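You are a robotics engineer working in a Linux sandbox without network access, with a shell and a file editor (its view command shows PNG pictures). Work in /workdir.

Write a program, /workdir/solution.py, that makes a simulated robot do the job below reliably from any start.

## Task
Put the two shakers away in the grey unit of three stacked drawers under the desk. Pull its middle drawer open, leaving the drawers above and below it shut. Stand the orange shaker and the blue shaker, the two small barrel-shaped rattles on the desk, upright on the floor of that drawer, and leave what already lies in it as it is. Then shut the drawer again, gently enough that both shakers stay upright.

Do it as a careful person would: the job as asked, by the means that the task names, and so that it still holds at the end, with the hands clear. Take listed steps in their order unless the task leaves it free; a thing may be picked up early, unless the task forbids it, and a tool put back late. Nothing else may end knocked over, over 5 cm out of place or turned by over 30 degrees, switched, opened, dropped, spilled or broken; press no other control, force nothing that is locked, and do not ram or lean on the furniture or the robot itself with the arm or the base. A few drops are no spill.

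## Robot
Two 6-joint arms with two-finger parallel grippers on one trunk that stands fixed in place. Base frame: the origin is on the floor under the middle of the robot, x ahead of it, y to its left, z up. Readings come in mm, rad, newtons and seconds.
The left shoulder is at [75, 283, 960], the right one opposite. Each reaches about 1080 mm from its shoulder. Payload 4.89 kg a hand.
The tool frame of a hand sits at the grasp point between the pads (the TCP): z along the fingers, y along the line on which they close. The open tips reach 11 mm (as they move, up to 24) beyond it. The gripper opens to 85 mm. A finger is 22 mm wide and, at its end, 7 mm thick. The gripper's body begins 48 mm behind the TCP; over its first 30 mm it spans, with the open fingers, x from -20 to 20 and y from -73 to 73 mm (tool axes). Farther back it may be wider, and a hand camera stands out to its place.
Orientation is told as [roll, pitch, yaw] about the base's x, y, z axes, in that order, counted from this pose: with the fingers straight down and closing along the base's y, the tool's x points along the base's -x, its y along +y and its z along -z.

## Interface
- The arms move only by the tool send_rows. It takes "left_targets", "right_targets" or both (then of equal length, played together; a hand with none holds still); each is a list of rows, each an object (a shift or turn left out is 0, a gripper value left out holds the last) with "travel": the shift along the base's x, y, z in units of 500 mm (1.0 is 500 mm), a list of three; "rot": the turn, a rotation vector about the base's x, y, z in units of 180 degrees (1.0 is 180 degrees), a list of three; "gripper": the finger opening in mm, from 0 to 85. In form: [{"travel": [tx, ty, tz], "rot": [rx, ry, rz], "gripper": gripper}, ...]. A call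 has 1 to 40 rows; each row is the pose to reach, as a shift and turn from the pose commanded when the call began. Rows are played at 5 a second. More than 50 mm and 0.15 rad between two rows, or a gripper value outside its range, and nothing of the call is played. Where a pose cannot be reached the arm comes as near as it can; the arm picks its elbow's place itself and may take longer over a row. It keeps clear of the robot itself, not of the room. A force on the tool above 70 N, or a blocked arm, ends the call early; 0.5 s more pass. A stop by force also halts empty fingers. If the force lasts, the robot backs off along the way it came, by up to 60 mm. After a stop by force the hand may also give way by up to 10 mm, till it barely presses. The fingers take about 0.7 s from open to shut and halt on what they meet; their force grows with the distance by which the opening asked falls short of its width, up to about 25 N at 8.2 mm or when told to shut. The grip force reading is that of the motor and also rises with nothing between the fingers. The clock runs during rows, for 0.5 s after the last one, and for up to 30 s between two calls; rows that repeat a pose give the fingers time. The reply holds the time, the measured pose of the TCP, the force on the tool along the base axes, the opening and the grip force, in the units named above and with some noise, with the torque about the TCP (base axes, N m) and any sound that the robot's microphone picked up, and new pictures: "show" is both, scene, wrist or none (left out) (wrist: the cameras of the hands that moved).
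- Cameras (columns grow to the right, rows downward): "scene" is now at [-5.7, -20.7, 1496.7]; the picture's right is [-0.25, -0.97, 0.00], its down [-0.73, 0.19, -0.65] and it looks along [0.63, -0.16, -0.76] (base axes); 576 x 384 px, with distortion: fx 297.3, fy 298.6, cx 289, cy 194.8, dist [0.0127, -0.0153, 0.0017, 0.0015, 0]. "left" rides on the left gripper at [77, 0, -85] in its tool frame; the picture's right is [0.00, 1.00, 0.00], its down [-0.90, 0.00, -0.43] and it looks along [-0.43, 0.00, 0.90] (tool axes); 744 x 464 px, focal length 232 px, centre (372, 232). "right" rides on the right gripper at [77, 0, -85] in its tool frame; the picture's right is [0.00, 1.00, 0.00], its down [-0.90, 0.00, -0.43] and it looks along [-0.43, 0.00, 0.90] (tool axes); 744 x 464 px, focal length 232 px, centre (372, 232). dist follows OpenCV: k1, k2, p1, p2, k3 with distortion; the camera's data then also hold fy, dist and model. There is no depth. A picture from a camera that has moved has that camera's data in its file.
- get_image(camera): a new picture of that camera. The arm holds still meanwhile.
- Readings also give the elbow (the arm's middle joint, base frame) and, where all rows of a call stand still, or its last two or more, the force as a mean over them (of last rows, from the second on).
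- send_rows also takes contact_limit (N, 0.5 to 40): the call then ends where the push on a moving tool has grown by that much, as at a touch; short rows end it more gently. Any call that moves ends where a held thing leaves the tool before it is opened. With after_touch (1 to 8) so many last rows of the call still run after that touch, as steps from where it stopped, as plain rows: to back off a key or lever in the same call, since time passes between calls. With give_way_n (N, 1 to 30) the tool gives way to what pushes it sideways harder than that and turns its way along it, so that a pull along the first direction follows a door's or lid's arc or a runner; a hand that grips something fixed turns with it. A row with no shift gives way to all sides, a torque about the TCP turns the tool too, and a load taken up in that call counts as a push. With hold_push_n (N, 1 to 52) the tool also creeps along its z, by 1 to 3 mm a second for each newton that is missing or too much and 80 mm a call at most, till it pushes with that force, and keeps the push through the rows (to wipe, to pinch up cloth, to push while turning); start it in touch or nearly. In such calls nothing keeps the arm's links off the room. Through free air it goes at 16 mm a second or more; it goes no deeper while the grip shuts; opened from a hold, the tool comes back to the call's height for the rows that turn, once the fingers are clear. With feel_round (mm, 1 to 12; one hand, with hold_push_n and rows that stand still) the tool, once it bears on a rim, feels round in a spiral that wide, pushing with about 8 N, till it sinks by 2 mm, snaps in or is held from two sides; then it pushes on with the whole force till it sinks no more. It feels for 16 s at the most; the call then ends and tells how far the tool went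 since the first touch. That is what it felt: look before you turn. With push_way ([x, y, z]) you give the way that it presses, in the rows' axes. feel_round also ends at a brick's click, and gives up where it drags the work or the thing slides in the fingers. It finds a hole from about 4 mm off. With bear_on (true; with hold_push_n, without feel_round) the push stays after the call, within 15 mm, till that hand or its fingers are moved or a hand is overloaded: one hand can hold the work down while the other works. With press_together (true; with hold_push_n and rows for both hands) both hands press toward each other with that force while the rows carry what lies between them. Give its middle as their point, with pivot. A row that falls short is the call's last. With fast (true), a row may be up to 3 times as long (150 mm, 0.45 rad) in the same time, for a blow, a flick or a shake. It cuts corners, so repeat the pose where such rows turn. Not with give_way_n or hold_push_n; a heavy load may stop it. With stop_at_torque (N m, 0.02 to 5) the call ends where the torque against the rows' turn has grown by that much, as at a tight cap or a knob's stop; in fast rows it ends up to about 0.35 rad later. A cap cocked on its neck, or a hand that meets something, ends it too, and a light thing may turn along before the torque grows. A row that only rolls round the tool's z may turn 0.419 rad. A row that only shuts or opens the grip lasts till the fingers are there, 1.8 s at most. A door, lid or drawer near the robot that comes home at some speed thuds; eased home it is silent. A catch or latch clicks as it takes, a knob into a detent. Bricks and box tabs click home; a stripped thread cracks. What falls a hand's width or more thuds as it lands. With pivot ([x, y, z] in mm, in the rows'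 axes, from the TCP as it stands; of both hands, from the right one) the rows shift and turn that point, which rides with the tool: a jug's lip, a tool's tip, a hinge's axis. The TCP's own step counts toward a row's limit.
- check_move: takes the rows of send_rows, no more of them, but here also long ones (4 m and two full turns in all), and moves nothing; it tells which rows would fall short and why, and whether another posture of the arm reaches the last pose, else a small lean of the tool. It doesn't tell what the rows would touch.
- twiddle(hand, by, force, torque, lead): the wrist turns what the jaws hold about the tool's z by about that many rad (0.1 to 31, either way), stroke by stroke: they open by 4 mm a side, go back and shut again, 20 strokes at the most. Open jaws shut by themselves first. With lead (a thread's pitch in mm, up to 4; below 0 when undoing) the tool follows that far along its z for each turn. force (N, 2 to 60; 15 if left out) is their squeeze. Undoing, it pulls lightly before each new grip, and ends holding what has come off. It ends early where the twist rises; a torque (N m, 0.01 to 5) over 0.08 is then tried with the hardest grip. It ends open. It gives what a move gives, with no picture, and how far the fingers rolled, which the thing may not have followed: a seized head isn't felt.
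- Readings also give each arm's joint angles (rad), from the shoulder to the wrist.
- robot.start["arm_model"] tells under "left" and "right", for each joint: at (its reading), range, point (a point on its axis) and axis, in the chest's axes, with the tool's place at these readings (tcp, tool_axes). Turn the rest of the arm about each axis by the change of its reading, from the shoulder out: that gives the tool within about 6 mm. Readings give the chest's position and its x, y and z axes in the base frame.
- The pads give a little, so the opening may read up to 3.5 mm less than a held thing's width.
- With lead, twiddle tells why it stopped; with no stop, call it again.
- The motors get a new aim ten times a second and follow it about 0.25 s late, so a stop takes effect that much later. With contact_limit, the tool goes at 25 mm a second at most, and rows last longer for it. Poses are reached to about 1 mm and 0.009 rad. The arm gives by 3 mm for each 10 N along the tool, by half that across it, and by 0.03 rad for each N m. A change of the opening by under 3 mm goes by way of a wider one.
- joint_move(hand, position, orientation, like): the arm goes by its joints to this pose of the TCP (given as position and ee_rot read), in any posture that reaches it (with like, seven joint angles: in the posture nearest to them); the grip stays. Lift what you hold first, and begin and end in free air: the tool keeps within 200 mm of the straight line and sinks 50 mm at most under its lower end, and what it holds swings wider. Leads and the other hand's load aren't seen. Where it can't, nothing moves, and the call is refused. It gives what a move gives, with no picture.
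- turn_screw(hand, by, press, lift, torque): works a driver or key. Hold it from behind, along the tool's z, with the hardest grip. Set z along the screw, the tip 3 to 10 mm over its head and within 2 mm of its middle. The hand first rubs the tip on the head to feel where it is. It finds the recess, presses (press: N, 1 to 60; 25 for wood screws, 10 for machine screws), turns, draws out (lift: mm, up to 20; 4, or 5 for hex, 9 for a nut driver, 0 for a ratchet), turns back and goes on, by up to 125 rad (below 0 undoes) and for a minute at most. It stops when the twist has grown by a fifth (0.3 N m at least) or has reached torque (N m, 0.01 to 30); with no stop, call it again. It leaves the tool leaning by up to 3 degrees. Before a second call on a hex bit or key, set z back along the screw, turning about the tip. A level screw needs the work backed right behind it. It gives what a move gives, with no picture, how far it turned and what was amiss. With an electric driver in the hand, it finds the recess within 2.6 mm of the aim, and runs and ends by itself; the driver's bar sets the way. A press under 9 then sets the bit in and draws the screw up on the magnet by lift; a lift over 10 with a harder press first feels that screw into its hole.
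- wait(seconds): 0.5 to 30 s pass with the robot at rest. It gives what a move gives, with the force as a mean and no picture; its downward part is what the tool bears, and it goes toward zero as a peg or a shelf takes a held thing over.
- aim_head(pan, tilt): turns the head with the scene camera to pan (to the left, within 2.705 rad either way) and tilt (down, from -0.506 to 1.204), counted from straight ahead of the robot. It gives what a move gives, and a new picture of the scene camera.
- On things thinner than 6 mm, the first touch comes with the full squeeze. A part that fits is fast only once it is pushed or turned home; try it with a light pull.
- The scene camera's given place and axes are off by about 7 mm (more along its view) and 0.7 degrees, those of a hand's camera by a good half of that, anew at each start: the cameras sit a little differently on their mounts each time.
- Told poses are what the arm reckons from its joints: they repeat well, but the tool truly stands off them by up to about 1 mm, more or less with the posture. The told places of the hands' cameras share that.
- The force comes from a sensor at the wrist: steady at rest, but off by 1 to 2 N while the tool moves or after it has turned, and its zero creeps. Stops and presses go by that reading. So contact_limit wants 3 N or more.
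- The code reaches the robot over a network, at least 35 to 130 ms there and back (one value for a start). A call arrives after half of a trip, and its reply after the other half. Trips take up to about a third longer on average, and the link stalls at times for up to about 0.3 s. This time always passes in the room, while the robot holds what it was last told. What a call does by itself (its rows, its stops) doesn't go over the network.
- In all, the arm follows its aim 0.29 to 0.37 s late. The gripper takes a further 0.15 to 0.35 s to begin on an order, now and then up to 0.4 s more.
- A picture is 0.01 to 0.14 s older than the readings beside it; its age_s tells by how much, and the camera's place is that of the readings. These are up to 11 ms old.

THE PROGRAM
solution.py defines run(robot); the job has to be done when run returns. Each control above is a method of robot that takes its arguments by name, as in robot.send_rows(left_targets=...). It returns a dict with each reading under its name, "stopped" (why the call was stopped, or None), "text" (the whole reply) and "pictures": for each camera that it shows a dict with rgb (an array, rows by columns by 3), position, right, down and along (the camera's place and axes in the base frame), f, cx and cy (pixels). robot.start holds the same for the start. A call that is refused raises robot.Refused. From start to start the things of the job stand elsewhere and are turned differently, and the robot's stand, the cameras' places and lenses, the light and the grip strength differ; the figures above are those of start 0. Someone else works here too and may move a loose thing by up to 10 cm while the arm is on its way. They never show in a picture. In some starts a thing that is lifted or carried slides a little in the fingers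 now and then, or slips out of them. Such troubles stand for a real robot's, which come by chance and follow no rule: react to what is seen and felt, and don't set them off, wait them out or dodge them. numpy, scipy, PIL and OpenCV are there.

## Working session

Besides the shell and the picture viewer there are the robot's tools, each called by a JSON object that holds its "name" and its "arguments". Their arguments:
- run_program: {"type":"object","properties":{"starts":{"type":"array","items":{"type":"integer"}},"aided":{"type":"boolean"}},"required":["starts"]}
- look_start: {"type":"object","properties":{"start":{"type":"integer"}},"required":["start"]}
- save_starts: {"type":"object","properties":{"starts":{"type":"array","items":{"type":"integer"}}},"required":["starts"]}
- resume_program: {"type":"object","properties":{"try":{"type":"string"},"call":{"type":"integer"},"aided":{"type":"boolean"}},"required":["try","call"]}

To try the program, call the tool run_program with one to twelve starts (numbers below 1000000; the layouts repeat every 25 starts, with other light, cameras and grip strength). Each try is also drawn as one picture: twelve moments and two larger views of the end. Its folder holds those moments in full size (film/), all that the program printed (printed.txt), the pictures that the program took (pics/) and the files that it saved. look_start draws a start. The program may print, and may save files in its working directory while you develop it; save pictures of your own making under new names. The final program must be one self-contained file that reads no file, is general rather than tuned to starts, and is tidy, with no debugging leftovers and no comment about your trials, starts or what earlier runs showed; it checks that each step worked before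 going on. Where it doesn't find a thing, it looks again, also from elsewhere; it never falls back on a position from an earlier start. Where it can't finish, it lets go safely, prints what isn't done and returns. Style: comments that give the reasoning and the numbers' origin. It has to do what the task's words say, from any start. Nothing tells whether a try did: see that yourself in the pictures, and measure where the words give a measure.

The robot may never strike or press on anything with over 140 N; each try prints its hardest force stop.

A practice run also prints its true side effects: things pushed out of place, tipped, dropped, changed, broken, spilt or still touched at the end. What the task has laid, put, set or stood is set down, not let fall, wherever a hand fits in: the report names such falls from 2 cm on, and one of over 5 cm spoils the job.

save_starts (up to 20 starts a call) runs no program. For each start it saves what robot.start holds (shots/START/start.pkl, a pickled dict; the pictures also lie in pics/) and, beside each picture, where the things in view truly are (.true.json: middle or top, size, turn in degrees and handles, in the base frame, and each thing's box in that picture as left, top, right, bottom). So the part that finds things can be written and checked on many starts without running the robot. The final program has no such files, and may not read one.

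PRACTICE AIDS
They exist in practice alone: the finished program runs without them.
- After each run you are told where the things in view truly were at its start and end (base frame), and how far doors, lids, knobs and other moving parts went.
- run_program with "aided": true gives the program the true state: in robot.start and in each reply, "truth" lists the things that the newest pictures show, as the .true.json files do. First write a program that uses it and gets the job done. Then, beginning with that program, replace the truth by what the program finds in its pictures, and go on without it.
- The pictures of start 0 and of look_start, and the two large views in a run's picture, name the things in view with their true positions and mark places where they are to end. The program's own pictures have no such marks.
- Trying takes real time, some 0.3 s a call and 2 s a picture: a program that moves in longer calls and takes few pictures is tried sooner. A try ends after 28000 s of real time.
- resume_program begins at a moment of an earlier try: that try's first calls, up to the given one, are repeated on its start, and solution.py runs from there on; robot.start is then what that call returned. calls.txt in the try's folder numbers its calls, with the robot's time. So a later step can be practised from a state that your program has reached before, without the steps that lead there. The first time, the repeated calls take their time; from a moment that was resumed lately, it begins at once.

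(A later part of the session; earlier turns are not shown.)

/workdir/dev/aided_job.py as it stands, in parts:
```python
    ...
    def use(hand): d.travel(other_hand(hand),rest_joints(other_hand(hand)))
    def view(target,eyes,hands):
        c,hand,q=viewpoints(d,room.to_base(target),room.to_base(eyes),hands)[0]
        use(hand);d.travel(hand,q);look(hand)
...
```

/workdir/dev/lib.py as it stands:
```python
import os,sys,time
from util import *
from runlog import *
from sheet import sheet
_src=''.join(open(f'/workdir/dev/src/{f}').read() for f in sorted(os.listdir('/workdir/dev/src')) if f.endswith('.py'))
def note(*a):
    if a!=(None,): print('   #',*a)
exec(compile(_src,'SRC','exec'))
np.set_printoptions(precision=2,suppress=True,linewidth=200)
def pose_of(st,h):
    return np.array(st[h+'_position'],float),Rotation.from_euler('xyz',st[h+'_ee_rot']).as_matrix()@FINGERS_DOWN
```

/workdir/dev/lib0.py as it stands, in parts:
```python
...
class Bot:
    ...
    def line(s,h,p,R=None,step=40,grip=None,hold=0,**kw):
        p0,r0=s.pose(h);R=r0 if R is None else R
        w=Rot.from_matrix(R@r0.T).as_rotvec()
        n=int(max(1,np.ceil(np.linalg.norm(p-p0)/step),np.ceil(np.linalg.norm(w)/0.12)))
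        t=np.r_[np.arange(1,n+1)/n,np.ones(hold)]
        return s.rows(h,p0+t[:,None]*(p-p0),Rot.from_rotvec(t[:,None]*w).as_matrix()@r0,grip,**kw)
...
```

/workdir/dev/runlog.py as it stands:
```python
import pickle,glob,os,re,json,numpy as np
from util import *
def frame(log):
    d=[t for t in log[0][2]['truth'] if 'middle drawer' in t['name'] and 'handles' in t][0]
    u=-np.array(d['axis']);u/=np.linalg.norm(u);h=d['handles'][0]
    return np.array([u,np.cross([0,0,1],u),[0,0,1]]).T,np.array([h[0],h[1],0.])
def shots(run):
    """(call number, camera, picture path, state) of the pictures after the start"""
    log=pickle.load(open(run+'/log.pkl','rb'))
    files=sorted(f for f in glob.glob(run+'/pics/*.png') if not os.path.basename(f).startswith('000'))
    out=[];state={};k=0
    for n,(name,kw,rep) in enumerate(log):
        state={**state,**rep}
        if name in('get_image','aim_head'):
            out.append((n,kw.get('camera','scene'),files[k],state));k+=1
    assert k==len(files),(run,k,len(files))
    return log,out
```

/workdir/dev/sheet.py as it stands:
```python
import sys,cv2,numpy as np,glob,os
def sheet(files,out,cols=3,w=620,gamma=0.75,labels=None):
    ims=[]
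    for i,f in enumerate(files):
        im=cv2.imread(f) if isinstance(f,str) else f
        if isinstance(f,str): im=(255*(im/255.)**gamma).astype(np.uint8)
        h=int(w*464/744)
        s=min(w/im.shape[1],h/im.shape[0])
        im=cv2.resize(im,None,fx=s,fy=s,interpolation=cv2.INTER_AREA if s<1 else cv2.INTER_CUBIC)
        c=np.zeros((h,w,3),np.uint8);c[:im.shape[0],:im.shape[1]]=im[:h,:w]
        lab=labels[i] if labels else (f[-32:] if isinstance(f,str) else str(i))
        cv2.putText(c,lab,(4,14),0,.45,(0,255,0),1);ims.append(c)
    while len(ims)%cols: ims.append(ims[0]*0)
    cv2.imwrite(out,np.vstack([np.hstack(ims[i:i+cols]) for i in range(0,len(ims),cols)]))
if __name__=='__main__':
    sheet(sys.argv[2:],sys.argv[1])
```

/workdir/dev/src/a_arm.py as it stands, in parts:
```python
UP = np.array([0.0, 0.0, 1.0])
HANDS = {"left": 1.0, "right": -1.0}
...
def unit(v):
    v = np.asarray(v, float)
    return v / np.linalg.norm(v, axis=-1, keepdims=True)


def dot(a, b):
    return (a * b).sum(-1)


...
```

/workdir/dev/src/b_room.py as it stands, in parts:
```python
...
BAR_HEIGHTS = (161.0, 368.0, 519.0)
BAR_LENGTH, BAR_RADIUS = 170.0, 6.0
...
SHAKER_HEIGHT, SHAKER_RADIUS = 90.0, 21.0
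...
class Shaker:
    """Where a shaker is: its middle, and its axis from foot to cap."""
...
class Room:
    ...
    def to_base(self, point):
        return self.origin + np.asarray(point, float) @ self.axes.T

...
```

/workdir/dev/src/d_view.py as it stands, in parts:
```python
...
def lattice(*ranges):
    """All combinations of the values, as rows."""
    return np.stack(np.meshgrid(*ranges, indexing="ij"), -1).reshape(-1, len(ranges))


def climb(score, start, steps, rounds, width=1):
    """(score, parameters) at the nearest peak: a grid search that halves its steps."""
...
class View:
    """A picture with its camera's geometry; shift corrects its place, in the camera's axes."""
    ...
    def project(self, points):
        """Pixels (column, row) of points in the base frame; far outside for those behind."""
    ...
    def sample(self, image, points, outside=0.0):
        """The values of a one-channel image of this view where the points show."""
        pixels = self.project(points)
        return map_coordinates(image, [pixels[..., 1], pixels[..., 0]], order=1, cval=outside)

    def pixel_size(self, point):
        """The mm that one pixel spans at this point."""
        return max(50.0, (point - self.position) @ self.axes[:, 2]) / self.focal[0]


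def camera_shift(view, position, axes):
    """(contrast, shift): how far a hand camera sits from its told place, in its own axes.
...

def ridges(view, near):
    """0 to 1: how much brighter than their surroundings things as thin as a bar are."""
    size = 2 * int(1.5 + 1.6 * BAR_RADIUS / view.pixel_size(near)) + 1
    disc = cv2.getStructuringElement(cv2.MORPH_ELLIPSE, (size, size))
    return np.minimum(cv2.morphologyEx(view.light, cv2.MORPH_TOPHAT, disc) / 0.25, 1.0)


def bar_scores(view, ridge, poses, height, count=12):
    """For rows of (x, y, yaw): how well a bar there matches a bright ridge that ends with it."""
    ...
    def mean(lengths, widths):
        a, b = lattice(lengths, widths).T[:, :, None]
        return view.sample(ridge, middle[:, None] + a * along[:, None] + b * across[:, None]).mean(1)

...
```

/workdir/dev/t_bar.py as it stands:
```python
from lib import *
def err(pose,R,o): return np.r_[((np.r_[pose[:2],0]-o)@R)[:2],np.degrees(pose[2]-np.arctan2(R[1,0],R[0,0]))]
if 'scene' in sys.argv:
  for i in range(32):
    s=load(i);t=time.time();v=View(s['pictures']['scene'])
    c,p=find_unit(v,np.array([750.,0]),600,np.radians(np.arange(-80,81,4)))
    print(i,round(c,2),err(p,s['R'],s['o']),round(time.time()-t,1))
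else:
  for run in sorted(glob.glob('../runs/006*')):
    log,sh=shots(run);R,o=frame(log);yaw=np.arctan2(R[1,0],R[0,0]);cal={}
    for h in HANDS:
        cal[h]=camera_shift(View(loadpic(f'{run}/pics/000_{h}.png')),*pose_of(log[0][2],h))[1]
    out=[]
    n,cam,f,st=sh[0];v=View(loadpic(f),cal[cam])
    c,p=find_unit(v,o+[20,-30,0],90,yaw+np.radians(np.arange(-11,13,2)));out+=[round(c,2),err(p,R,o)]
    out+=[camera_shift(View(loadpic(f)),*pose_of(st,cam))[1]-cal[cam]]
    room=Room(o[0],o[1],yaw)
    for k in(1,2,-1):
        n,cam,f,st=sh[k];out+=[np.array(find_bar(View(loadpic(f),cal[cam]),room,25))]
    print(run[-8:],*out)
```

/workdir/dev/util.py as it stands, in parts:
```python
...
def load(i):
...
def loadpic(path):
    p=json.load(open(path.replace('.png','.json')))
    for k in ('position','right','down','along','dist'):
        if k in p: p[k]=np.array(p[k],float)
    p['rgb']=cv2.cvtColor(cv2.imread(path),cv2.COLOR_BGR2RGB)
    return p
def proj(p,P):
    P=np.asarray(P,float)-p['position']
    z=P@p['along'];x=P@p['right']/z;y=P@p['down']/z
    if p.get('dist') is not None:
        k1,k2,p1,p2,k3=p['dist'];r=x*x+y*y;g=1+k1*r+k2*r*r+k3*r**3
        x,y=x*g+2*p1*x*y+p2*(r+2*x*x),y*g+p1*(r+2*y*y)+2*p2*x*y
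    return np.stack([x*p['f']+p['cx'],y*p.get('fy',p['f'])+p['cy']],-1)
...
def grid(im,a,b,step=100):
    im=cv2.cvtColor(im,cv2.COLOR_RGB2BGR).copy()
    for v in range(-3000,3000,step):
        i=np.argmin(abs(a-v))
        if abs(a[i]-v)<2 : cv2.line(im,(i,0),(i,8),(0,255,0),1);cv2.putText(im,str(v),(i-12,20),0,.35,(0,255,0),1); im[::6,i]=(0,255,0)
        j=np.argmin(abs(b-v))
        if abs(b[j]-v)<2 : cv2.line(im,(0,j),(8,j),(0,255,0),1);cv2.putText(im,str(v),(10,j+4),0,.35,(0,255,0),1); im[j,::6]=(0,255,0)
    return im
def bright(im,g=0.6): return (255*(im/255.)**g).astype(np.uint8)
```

View /workdir/view/a.png

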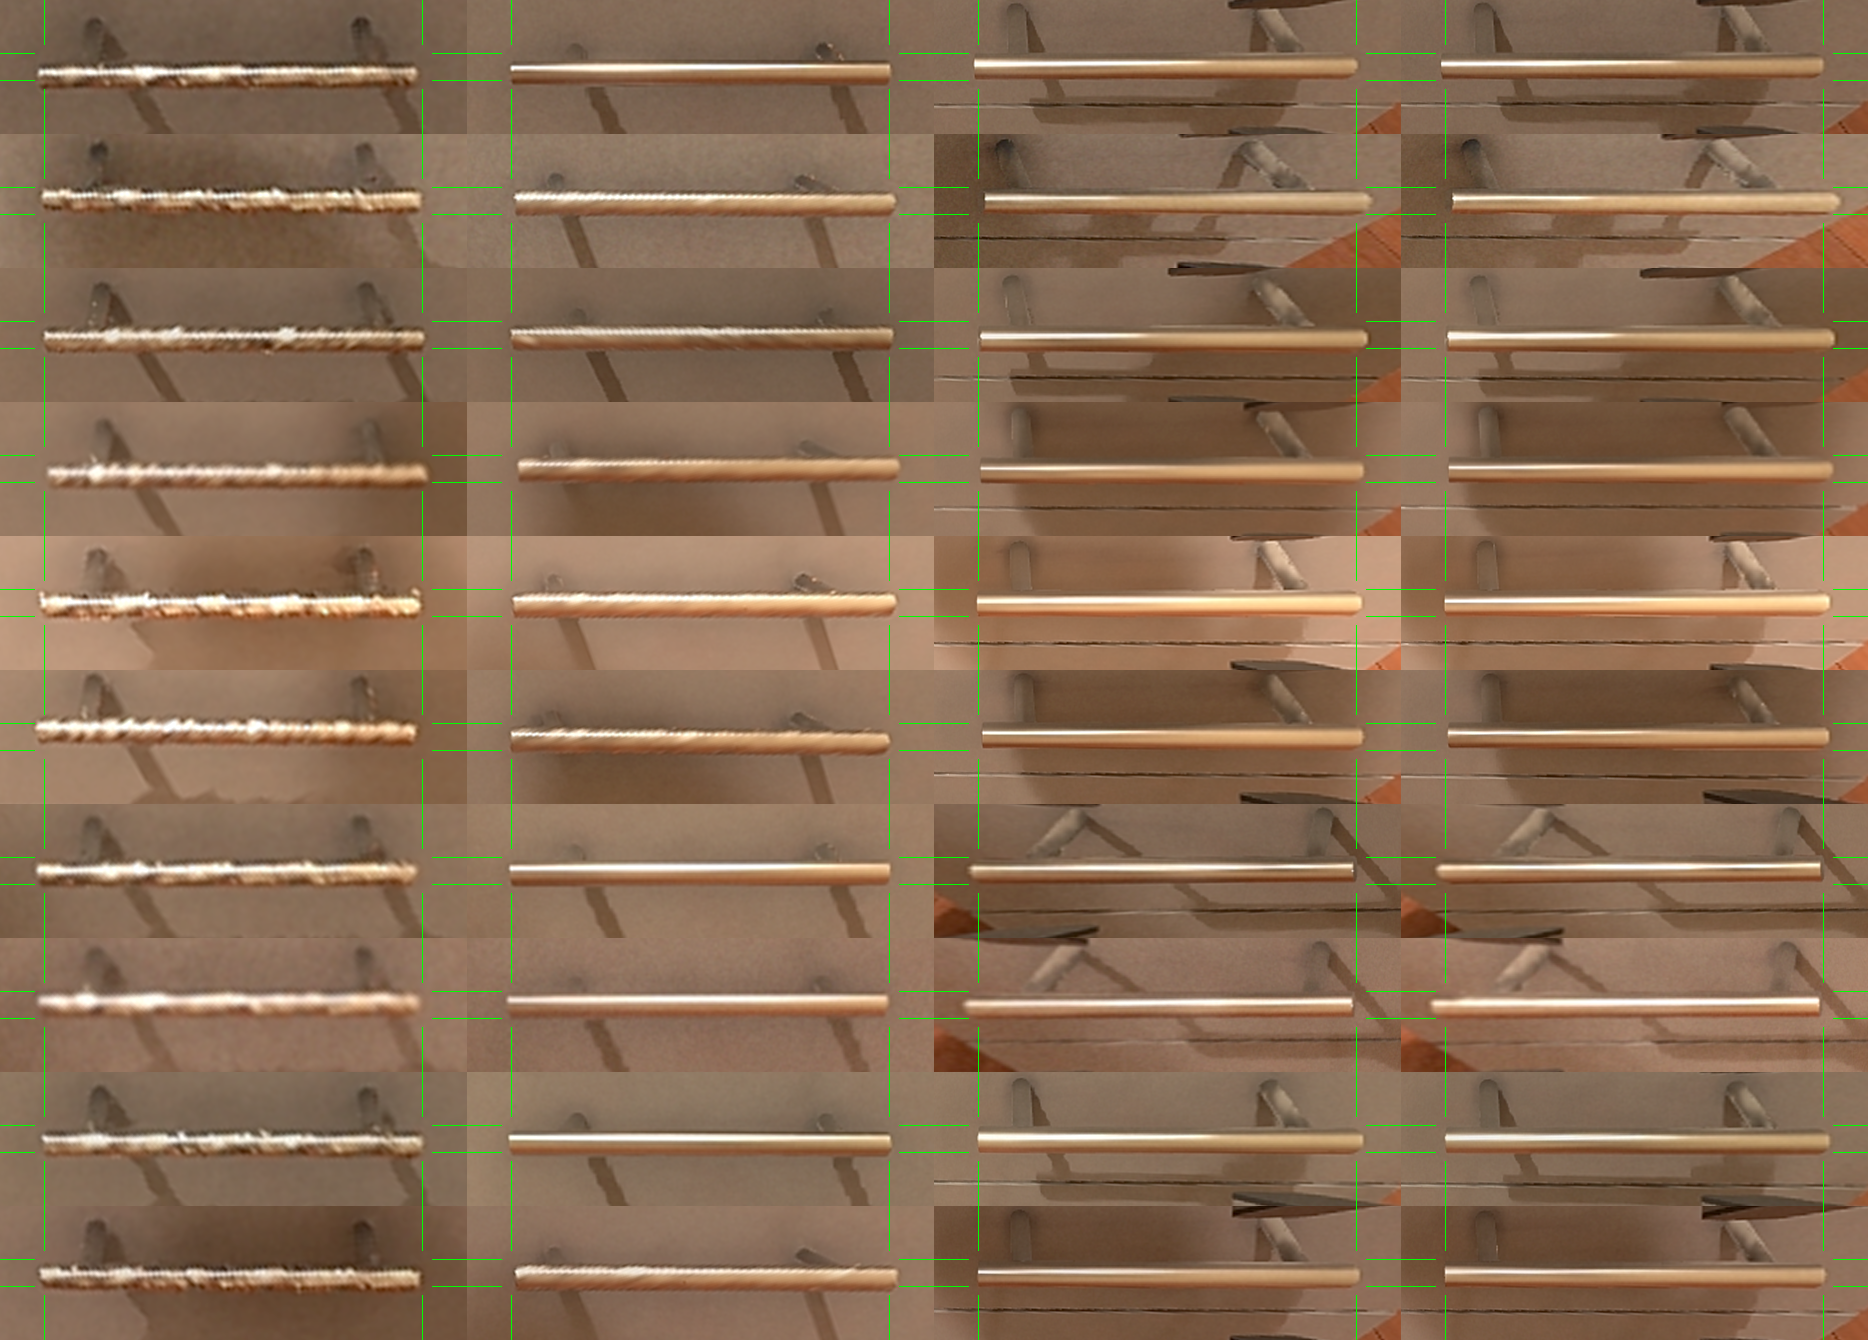

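```bash
cd /workdir/dev && python3 - <<'EOF'
s=open('src/d_view.py').read()
i=s.index('def ridges(')
s=s[:i]+'''def bar_scores(view, poses, height, count):
    """For rows of (x, y, yaw), up to 1: how well a bar there matches a bright streak."""
    middle = np.c_[poses[:, :2], np.full(len(poses), height)]
    along = np.c_[-np.sin(poses[:, 2]), np.cos(poses[:, 2]), np.zeros(len(poses))]
    across = unit(np.cross(along, middle - view.position))
    pixel, half = view.pixel_size(middle.mean(0)), BAR_LENGTH / 2

    def streak(lengths):
        points = middle[:, None] + lengths[:, None] * along[:, None]
        a, b, c, d = (view.sample(view.light, points + width * across[:, None], 6.0)
                      for width in (-1.8, 1.8, -BAR_RADIUS - 1.5 * pixel, BAR_RADIUS + 1.5 * pixel))
        # The polished bar's core is some 7 mm wide and at least half as bright again as the front.
        return np.clip((np.minimum((a + b) / 2, 5.6) - np.maximum(c, d)) / 0.5, 0, 1).mean(1)

    beyond = np.outer([-1, 1], half + pixel + np.array([0, 6, 12])).ravel()
    return streak(np.linspace(pixel - half, half - pixel, count)) - 0.3 * streak(beyond)


def find_unit(view, middle, reach, yaws):
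    """(score, (x, y, yaw)) of three bars above each other, within reach of the point middle."""
    pixel = view.pixel_size(np.r_[middle[:2], BAR_HEIGHTS[1]])
    # The yaws are only worth trying where all three heights show something thin and bright.
    size = 2 * int(2 + 2 * BAR_RADIUS / pixel) + 1
    thin = cv2.morphologyEx(view.light, cv2.MORPH_TOPHAT, np.ones((size, size), np.uint8))
    thin = cv2.dilate(thin, np.ones((3, 3), np.uint8))
    offsets = np.arange(-reach, reach, max(4.0, 1.4 * pixel))
    places = middle[:2] + lattice(offsets, offsets)
    hint = np.min([view.sample(thin, np.c_[places, np.full(len(places), z)]) for z in BAR_HEIGHTS], 0)
    places = places[np.argsort(-hint)[:800]]
    poses = np.c_[np.repeat(places, len(yaws), 0), np.tile(yaws, len(places))]

    def score(poses, count):
        each = np.array([bar_scores(view, poses, z, count) for z in BAR_HEIGHTS])
        return (each.mean(0) + each.min(0)) / 2

    starts = poses[np.argsort(-score(poses, 8))[:6]]
    return max((climb(lambda poses: score(poses, 30), start, [pixel, pixel, 0.03], 4) for start in starts),
               key=lambda found: found[0])


def find_bar(view, room, reach):
    """(score, u): how far the middle bar stands from where the room has it, seen from close."""
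    shifts = np.arange(-reach, reach, 0.5)
    places = room.to_base([-room.pulled, 0, 0]) + np.outer(shifts, room.inward)
    scores = bar_scores(view, np.c_[places[:, :2], np.full(len(shifts), room.yaw)], BAR_HEIGHTS[1], 30)
    # The peak is flat-topped, so its middle is surer than its highest point.
    weights = np.maximum(scores - 0.5 * scores.max(), 0) * (np.abs(shifts - shifts[np.argmax(scores)]) < 12)
    return scores.max(), (weights @ shifts) / (weights.sum() + 1e-9)
'''
open('src/d_view.py','w').write(s)
EOF
python3 t_bar.py scene | awk '{printf "%s | ", $0} NR%3==0{print ""}'; echo; python3 t_bar.py
```

```text
0 0.67 [-7.6   4.71  0.07] 0.8 | 1 0.74 [-12.49  13.15  -0.79] 0.8 | 2 0.71 [-6.63  4.52  0.42] 0.8 | 
3 0.71 [ 4.27 18.38  0.29] 0.9 | 4 0.91 [21.93  5.3   0.08] 0.8 | 5 0.86 [27.13 23.9   1.64] 0.9 | 
6 0.71 [1.2  2.54 0.93] 0.9 | 7 0.89 [-8.03  1.73 -0.21] 0.9 | 8 0.79 [16.97 -8.08 -0.57] 1.0 | 
9 0.8 [4.25 2.5  0.21] 1.0 | 10 0.68 [ 6.4  17.77 -0.44] 1.0 | 11 0.61 [15.32 -4.3   1.15] 1.0 | 
12 0.81 [ 2.13 -6.16  0.93] 1.0 | 13 0.79 [ 0.56 -5.78 -0.14] 1.0 | 14 0.77 [-17.47  -8.03   0.13] 1.0 | 
15 0.55 [ -7.65 -10.84  -0.57] 1.0 | 16 0.63 [15.74 -0.12  0.72] 0.9 | 17 0.75 [11.51 13.84 -0.36] 0.9 | 
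18 0.7 [25.2  -9.42  0.93] 0.9 | 19 0.76 [0.63 5.73 0.64] 0.9 | 20 0.72 [15.78  5.71 -0.14] 1.0 | 
21 0.64 [-12.76  -0.53  -1.21] 0.9 | 22 0.81 [-11.96   7.22  -0.57] 0.9 | 23 0.71 [-1.97  7.65  0.07] 0.9 | 
24 0.79 [-19.03   7.18  -0.36] 0.9 | 25 0.69 [-1.63  7.72 -0.57] 0.9 | 26 0.76 [ 4.22 11.9  -0.65] 0.9 | 
27 0.42 [-5.35 35.52  2.57] 0.9 | 28 0.75 [  4.85 -18.14  -0.36] 0.9 | 29 0.84 [11.06  7.24  0.78] 0.9 | 
30 0.91 [-7.58  9.28  0.86] 0.9 | 31 0.76 [ 8.62  0.91 -0.14] 1.0 | 
6_start0 0.86 [-5.64  3.48 -0.5 ] [-1.    0.25 -1.  ] [ 0.92 -1.58] [0.86 2.02] [0.85 1.94]
_start11 0.78 [ 0.15  0.8  -1.07] [ 0.5   0.5  -0.75] [0.9  2.94] [0.76 0.91] [0.73 0.33]
_start14 0.77 [-2.82 -0.62  0.42] [ 0.5 -0.5  0. ] [0.9  2.93] [ 0.83 -0.7 ] [ 0.85 -0.65]
_start18 0.79 [-3.93 -1.41 -0.29] [ 0.   -0.5   0.75] [0.77 6.14] [ 0.91 -0.32] [0.92 0.17]
_start19 0.67 [-2.36  2.05 -0.72] [-0.5  -0.25  0.25] [0.84 4.34] [0.87 1.02] [0.88 1.02]
_start20 0.78 [ 5.81  4.24 -1.5 ] [-1.   -0.25 -1.5 ] [ 0.89 -0.08] [0.91 1.13] [0.9  1.31]
_start23 0.87 [-0.38  4.08 -0.93] [ 0.   -0.25 -1.  ] [0.9  4.45] [0.89 2.17] [0.84 2.57]
6_start3 0.95 [2.32 1.96 0.07] [-0.5   0.25 -1.25] [0.93 7.49] [0.89 1.22] [0.84 1.74]
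6_start5 0.82 [-2.7   1.43 -0.72] [-0.25 -0.25  0.5 ] [ 0.94 -0.23] [0.87 0.72] [0.86 0.66]
6_start9 0.74 [-3.33  2.37 -2.22] [ 0.5   0.25 -1.25] [ 0.9  -1.12] [ 0.91 -0.17] [ 0.9 -0.1]
```

```bash
cd /workdir/dev && python3 - <<'EOF'
from lib import *
ims=[];lab=[]
for i in (27,15,11,0,4,30):
    s=load(i);p=s['pictures']['scene'];c=proj(p,s['o']+[0,0,368]).astype(int)
    im=p['rgb'][c[1]-50:c[1]+50,c[0]-80:c[0]+80];ims.append(cv2.cvtColor(bright(im,.8),cv2.COLOR_RGB2BGR));lab.append(str(i))
sheet(ims,'../view/a.png',labels=lab)
fp=[]
for i in range(0,32,2):
    s=load(i);p=dict(s['pictures']['scene']);c=proj(p,s['o']+[0,0,368]).astype(int);p['rgb']=p['rgb'].copy()
    p['rgb'][c[1]-45:c[1]+45,c[0]-45:c[0]+45]=p['rgb'][c[1]-45:c[1]+45,c[0]-45:c[0]+45].mean((0,1))
    fp.append(find_unit(View(p),np.array([750.,0]),600,np.radians(np.arange(-80,81,4)))[0])
print(np.array(fp))
EOF
```

```text
[0.18 0.18 0.24 0.18 0.22 0.15 0.17 0.19 0.2  0.13 0.1  0.13 0.17 0.13 0.16 0.22]
```

View /workdir/view/a.png

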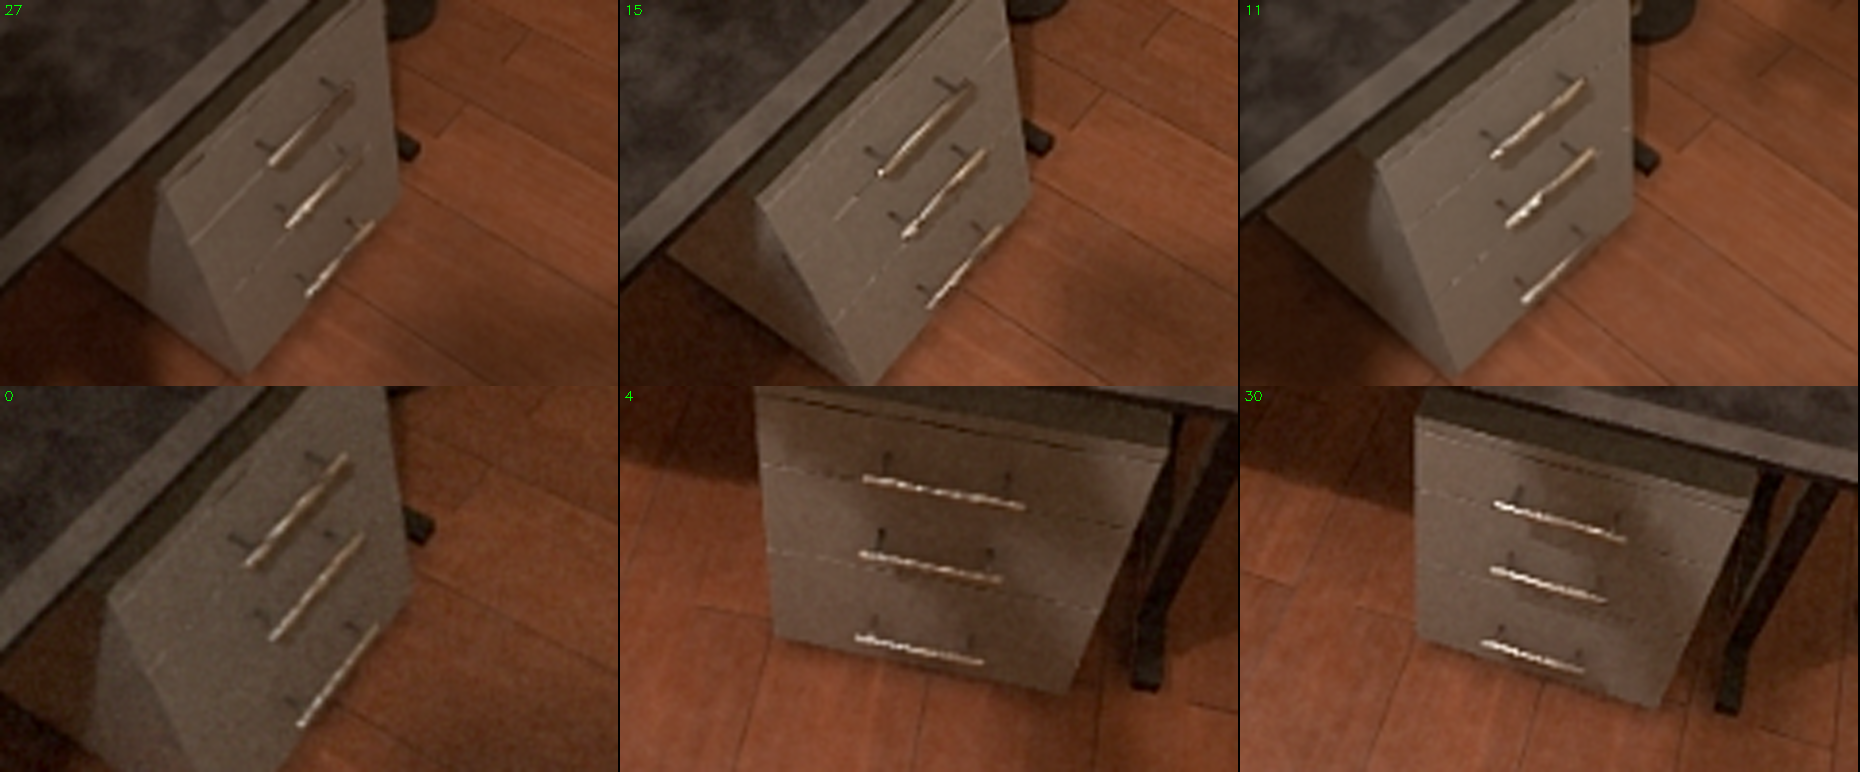

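```bash
cd /workdir/dev && cat > data.py <<'EOF'
from lib import *
def name_of(t):
    return t
def items(pattern='../runs/00[56]*'):
    """every picture with state, view (calibrated), and true shakers by colour"""
    for run in sorted(glob.glob(pattern)):
        if not os.path.exists(run+'/log.pkl'): continue
        log,sh=shots(run);R,o=frame(log);cal={'scene':np.zeros(3)}
        for h in HANDS:
            cal[h]=camera_shift(View(loadpic(f'{run}/pics/000_{h}.png')),*pose_of(log[0][2],h))[1]
        for n,cam,f,st in sh:
            yield dict(run=run,n=n,cam=cam,f=f,st=st,cal=cal[cam],R=R,o=o,log=log)
EOF
python3 - <<'EOF'
from data import *
s=load(0);print([t for t in s['things'] if t['name']=='shaker'])
log,sh=shots('../runs/006_start0');print(sh[8][3]['truth'])
EOF
```

```text
[{'name': 'shaker', 'centre': [764.0, 100.0, 795.0], 'size': [42.0, 42.0, 90.0], 'yaw': 78.0, 'tilt': 0, 'foot_top_z': [750.0, 840.0], 'box': [143, 198, 219, 249]}, {'name': 'shaker', 'centre': [1018.0, 66.0, 795.0], 'size': [42.0, 42.0, 90.0], 'yaw': -26.0, 'tilt': 0, 'foot_top_z': [750.0, 840.0], 'box': [195, 322, 225, 355]}]
[{'name': 'middle drawer unit drawer', 'centre': [647.0, -75.0, 349.0], 'handles': [[495.0, -226.0, 368.0]], 'moves': 'slides', 'axis': [-0.71, -0.71, 0.0], 'now': 384.1, 'shut_open': [0.0, 405.0]}, {'name': 'shaker', 'centre': [764.0, 100.0, 795.0], 'size': [42.0, 42.0, 90.0], 'yaw': 78.0, 'tilt': 0, 'foot_top_z': [750.0, 840.0]}, {'name': 'middle drawer unit drawer inside', 'top': [690.0, -31.0, 312.0], 'size': [331.0, 416.0], 'yaw': -45.0}, {'name': 'shaker', 'centre': [1018.0, 66.0, 795.0], 'size': [42.0, 42.0, 90.0], 'yaw': -26.0, 'tilt': 0, 'foot_top_z': [750.0, 840.0]}, {'name': 'marker', 'centre': [855.0, 358.0, 757.0], 'size': [133.0, 17.0, 15.0], 'yaw':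 -41.0, 'tilt': 11, 'foot_top_z': [748.0, 766.0]}, {'name': 'charger switch', 'centre': [934.0, 349.0, 780.0], 'handles': [[938.0, 353.0, 785.0]], 'moves': 'turns', 'axis': [-0.71, 0.71, 0.0], 'pivot': [935.0, 349.0, 777.0], 'now': -12.0, 'shut_open': [-12.0, 12.0]}, {'name': 'battery', 'centre': [1026.0, 247.0, 757.0], 'size': [14.0, 14.0, 50.0], 'yaw': -59.0, 'tilt': 90, 'foot_top_z': [749.0, 765.0]}, {'name': 'battery', 'centre': [1009.0, 278.0, 757.0], 'size': [14.0, 14.0, 50.0], 'yaw': -37.0, 'tilt': 90, 'foot_top_z': [749.0, 765.0]}, {'name': 'battery charger', 'centre': [978.0, 355.0, 765.0], 'size': [80.0, 115.0, 30.0], 'yaw': -45.0, 'tilt': 0, 'foot_top_z': [750.0, 780.0]}, {'name': 'top drawer unit drawer', 'centre': [921.0, 199.0, 504.0], 'handles': [[767.0, 45.0, 516.0]], 'moves': 'slides', 'axis': [-0.71, -0.71, 0.0], 'now': 0.0, 'shut_open': [0.0, 405.0]}, {'name': 'tin lid', 'centre': [1124.0, 148.0, 778.0], 'size': [82.0, 81.0, 10.0], 'yaw': -45.0, 'tilt': 0, 'foot_top_z': [773.0, 783.0]}, {'name': 'pick tin', 'centre': [1124.0, 148.0, 765.0], 'size': [76.0, 76.0, 30.0], 'yaw': -45.0, 'tilt': 0, 'foot_top_z': [750.0, 780.0]}, {'name': 'battery', 'centre': [1096.0, 249.0, 757.0], 'size': [14.0, 14.0, 50.0], 'yaw': -21.0, 'tilt': 90, 'foot_top_z': [749.0, 765.0]}, {'name': 'drive', 'centre': [833.0, 465.0, 808.0], 'size': [70.0, 10.0, 100.0], 'yaw': -45.0, 'tilt': 0, 'foot_top_z': [758.0, 858.0]}, {'name': 'microphone switch', 'centre': [513.0, 775.0, 866.0], 'handles': [[510.0, 772.0, 872.0]], 'moves': 'turns', 'axis': [-0.71, 0.71, 0.0], 'pivot': [515.0, 777.0, 866.0], 'now': -12.0, 'shut_open': [-12.0, 12.0]}, {'name': 'pen', 'centre': [710.0, 504.0, 754.0], 'size': [144.0, 12.0, 10.0], 'yaw': -48.0, 'tilt': 27, 'foot_top_z': [746.0, 761.0]}]
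```

```bash
cd /workdir/dev && cat > t_col.py <<'EOF'
from data import *
import matplotlib;matplotlib.use('Agg');import matplotlib.pyplot as plt
D={k:[] for k in('orange','blue','desk','floor','drawer','finger','band')}
def add(k,v,P):
    px=v.project(P);ok=(px[:,0]>2)&(px[:,0]<v.log.shape[1]-3)&(px[:,1]>2)&(px[:,1]<v.log.shape[0]-3)
    px=np.round(px[ok]).astype(int)
    if len(px): D[k].append(v.log[px[:,1],px[:,0]])
rng=np.random.default_rng(0)
for it in items():
    if it['cam']=='scene': continue
    v=View(loadpic(it['f']),it['cal']);st=it['st'];pos,A=pose_of(st,it['cam']);R,o=it['R'],it['o']
    for t in st['truth']:
        if t['name']=='shaker' and t['tilt']<3:
            c=np.array(t['centre']);l=(c-pos)@A
            if abs(l[1])<5 and -15<l[2]<130 and abs(l[0])<20:
                a=rng.uniform(0,7,60);n=np.c_[np.cos(a),np.sin(a),0*a]
                P=c+n*21+UP*rng.choice([-28,-22,22,28],60)[:,None];ok=dot(n,unit(v.position-P))>0.4
                P=np.vstack([P[ok],c+45*UP+n[:15]*rng.uniform(0,13,(15,1))])
                rg=np.median(v.sample(v.log[...,0]-v.log[...,2],P))
                add('orange' if rg>0.55 else 'blue',v,P)
                P=c+n*21+UP*rng.uniform(-8,8,(60,1));ok=dot(n,unit(v.position-P))>0.4;add('band',v,P[ok])
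                if c[2]>700 and l[2]>50:
                    P=c+n*rng.uniform(50,90,(60,1))*[1,1,0]-45*UP;u=(P-o)@R;add('desk',v,P[(u[:,0]>0)&(u[:,0]<260)&(v.project(P)[:,1]<270)])
                if c[2]<500: 
                    P=c+n*rng.uniform(30,60,(60,1));P[:,2]=312;add('drawer',v,P[v.project(P)[:,1]<200])
                add('finger',v,pos+np.array([[18,s*y,z] for s in(-1,1) for y in(50,55) for z in(-60,-55)])@A.T)
    if it['n']<4:
        P=o+np.c_[rng.uniform(-500,-100,80),rng.uniform(-400,400,80),np.zeros(80)]@R.T;add('floor',v,P[v.project(P)[:,1]<270])
fig,ax=plt.subplots(1,3,figsize=(19,7))
for k,c in zip(D,['orange','b','k','r','c','g','m']):
    x=np.vstack(D[k]);x=x[rng.permutation(len(x))[:2500]]
    ax[0].scatter(x[:,0]-x[:,1],x[:,1]-x[:,2],s=3,c=c,label=k);ax[1].scatter(x.mean(1),x[:,0]-x[:,2],s=3,c=c);ax[2].scatter(x.mean(1),x[:,1]-x[:,2],s=3,c=c)
ax[0].legend();[a.grid() for a in ax];ax[0].set_xlabel('R-G');ax[0].set_ylabel('G-B');ax[1].set_ylabel('R-B');ax[2].set_ylabel('G-B');plt.tight_layout();plt.savefig('../view/a.png')
EOF
python3 t_col.py
```

```text
Traceback (most recent call last):
  File "/workdir/dev/t_col.py", line 2, in <module>
    import matplotlib;matplotlib.use('Agg');import matplotlib.pyplot as plt
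    ^^^^^^^^^^^^^^^^^
ModuleNotFoundError: No module named 'matplotlib'
```

View /workdir/view/a.png

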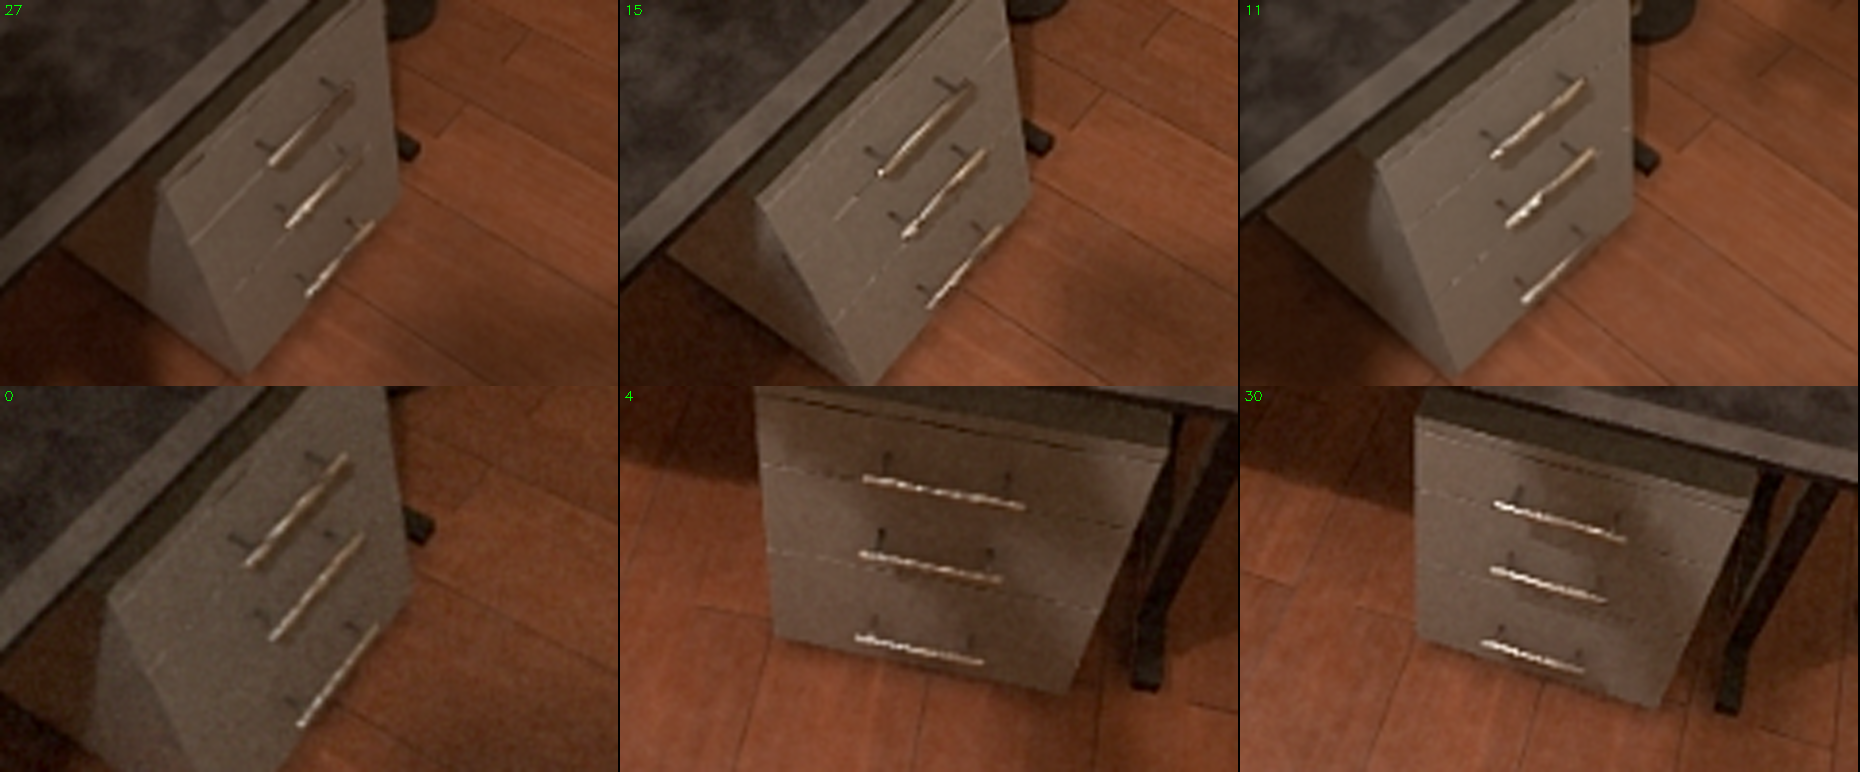

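```bash
cd /workdir/dev && python3 - <<'EOF'
s=open('t_col.py').read()
s=s.replace("import matplotlib;matplotlib.use('Agg');import matplotlib.pyplot as plt\n","")
s=s[:s.index('fig,ax')]+'''
cols=[(0,140,255),(255,60,0),(0,0,0),(0,0,220),(200,200,0),(0,160,0),(200,0,200)]
pan=[np.full((640,640,3),255,np.uint8) for _ in range(3)]
rg=[((-0.8,1.2),(-0.8,1.4)),((2.4,5.6),(-1.2,2.2)),((2.4,5.6),(-0.8,1.4))]
def P(j,x,y): (a,b),(c,d)=rg[j];return int((x-a)/(b-a)*640),int(640-(y-c)/(d-c)*640)
for j in range(3):
    for t in np.arange(-2,6,0.2):
        cv2.line(pan[j],P(j,t,-9),P(j,t,9),(225,)*3);cv2.line(pan[j],P(j,-9,t),P(j,9,t),(225,)*3)
        cv2.putText(pan[j],'%.1f'%t,(P(j,t,0)[0]-8,635),0,.3,(0,0,0));cv2.putText(pan[j],'%.1f'%t,(2,P(j,0,t)[1]+3),0,.3,(0,0,0))
for k,c in zip(D,cols):
    x=np.vstack(D[k]);x=x[rng.permutation(len(x))[:1500]]
    for p in x:
        for j,xy in enumerate([(p[0]-p[1],p[1]-p[2]),(p.mean(),p[0]-p[2]),(p.mean(),p[1]-p[2])]): cv2.circle(pan[j],P(j,*xy),1,c,-1)
    cv2.putText(pan[0],k,(40,20+16*list(D).index(k)),0,.5,c)
cv2.imwrite('../view/a.png',np.hstack(pan))
'''
open('t_col.py','w').write(s)
EOF
python3 t_col.py
```

```text
(no output)
```

View /workdir/view/a.png

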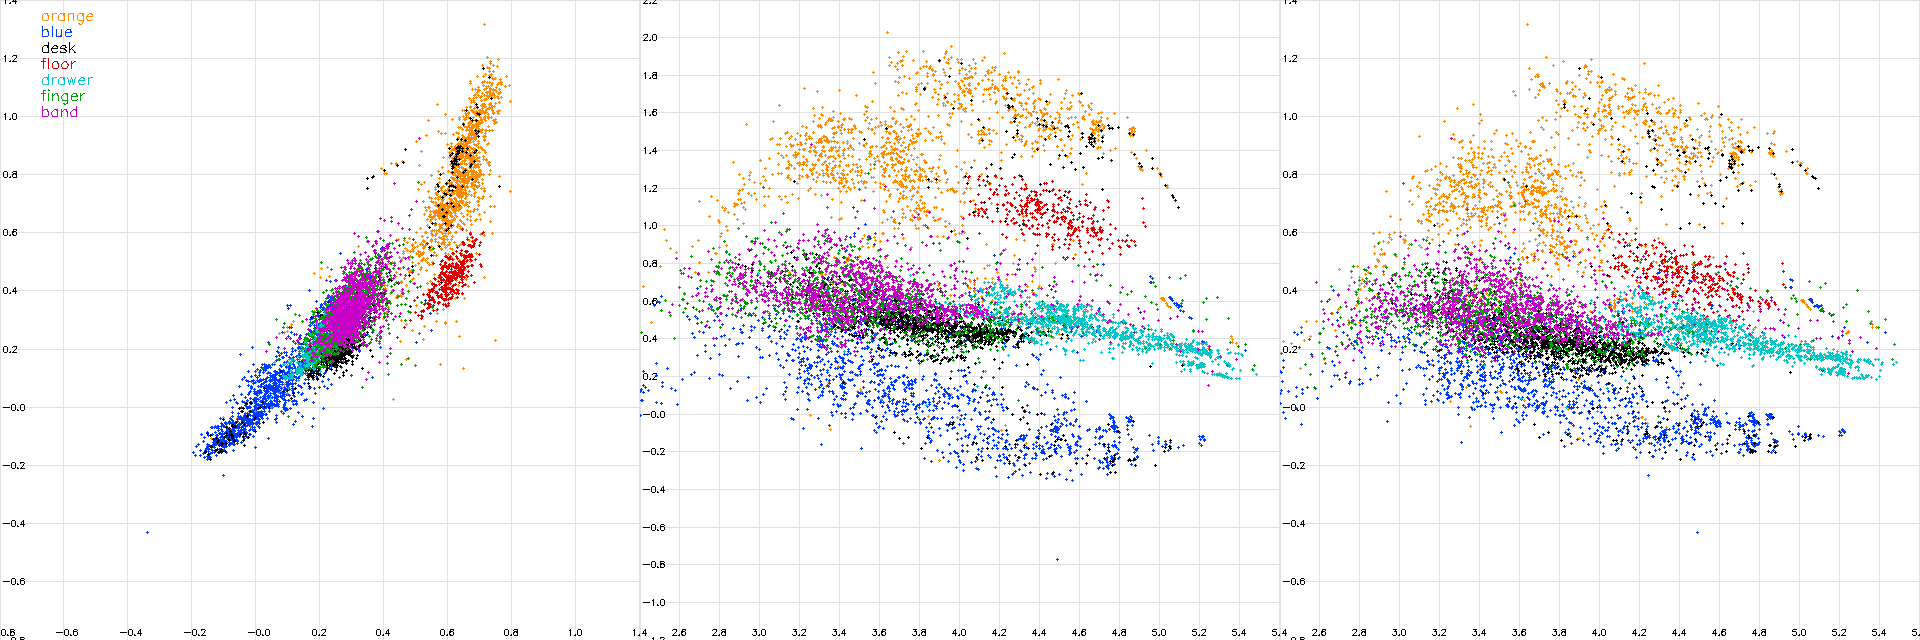

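```bash
cd /workdir/dev && cat > src/e_shaker.py <<'EOF'

# ---------------------------------------------------------------- seeing the shakers

def tint(view, name):
    """How much more orange, or more blue, each pixel is than grey is in the room's warm light.

    Grey things lie near 0 (they get warmer with shade), a shaker at 0.3 to 0.8. Orange is
    told by green against blue, because the reddish floor has little of that."""
    red, green, blue = np.moveaxis(view.log, -1, 0)
    if name == "orange":
        return green - blue + 0.08 * view.light - 0.6
    return blue - red - 0.15 * view.light + 1.16


def outlines(eye, centres, axes):
    """Points on the borders of shakers' coloured parts as seen from eye, with outward normals.

    A shaker is a barrel with bevelled ends and a dark band round its waist."""
    towards = eye - centres
    axes = axes * np.where(dot(towards, axes) < 0, -1, 1)[:, None]       # towards the eye's end
    aside = towards - axes * dot(towards, axes)[:, None] + 1e-6
    front, distance = unit(aside), np.linalg.norm(aside, axis=1, keepdims=True)
    limb = np.arccos(np.minimum(SHAKER_RADIUS / distance, 0.98))
    seen, ends = np.linspace(-0.8, 0.8, 7), np.repeat([-1, 1], 6)
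    rim = np.linspace(0.04, 0.96, 14)
    # Both flanks, both borders of the band, the far end's near arc and the near end's far arc.
    angle = np.hstack([limb * ends, limb * np.tile(seen, 3), limb + (2 * np.pi - 2 * limb) * rim])[..., None]
    height = np.r_[np.tile([-38, -29, -20, 20, 29, 38], 2), np.repeat([BAND, -BAND, -RIM], 7), np.full(14, RIM)]
    axes, front = axes[:, None], front[:, None]
    radial = np.cos(angle) * front + np.sin(angle) * np.cross(axes, front)
    points = centres[:, None] + height[:, None] * axes + SHAKER_RADIUS * radial
    sign = np.repeat([1, -1, 1, -1, -1], [12, 7, 7, 7, 14])[:, None]
    normals = unit(np.cross(np.cross(axes, radial), eye - points)) * sign
    normals[:, :12] = radial[:, :12]
    return points, normals


def shaker_scores(view, shade, centres, axes, reach):
    """Up to 1: the share of each pose's outline that has the tint inside it and not outside."""
    points, normals = outlines(view.position, centres, axes + 0 * centres)
    inner = view.sample(shade, points - reach * normals)
    step = np.clip(inner - view.sample(shade, points + reach * normals, 9.0), -0.1, 0.4) / 0.4
    return (step * np.clip(inner / 0.2, 0, 1)).mean(1)

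BAND, RIM = 14.0, 42.0
EOF
cat > t_draw.py <<'EOF'
from data import *
def draw(v,sh,im=None,col=(0,255,0),zoom=True,size=300,name=None):
    P,N=outlines(v.position,sh.centre[None],sh.axis[None]);px=v.project(P[0]);q=v.project(P[0]+2*N[0])
    c=(px.max(0)+px.min(0))/2;r=(px.max(0)-px.min(0)).max()*0.65+6;s=size/(2*r)
    M=np.array([[s,0,size/2-s*c[0]],[0,s,size/2-s*c[1]]])
    if name: im=np.clip(tint(v,name)*300+60,0,255).astype(np.uint8)[...,None].repeat(3,2)
    else: im=cv2.cvtColor(bright(np.clip(np.exp(v.log)-8,0,255),0.6),cv2.COLOR_RGB2BGR)
    im=cv2.warpAffine(im,M,(size,size),flags=cv2.INTER_CUBIC)
    for a,b in zip(px,q):
        a,b=[tuple(np.round(M@np.r_[x,1]).astype(int).tolist()) for x in(a,b)];cv2.circle(im,a,1,col,-1);cv2.line(im,a,b,(0,0,255))
    return im
def colour(v,c): return 'orange' if v.sample(tint(v,'orange'),c[None]+44*UP)[0]>v.sample(tint(v,'blue'),c[None]+44*UP)[0] else 'blue'
if __name__=='__main__':
  ims=[]
  for it in items('../runs/006_start[0359]'):
    if it['cam']=='scene': continue
    st=it['st'];pos,A=pose_of(st,it['cam'])
    for t in st['truth']:
        if t['name']=='shaker':
            c=np.array(t['centre']);l=(c-pos)@A
            if abs(l[1])<5 and -15<l[2]<130 and abs(l[0])<20 and it['n']%2==0:
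                v=View(loadpic(it['f']),it['cal']);ims+=[draw(v,Shaker(c)),draw(v,Shaker(c),name=colour(v,c))]
  ims=ims[:36];ims+=[ims[0]*0]*(-len(ims)%6)
  cv2.imwrite('../view/a.png',np.vstack([np.hstack(ims[i:i+6]) for i in range(0,len(ims),6)]))
EOF
python3 t_draw.py
```

```text
(no output)
```

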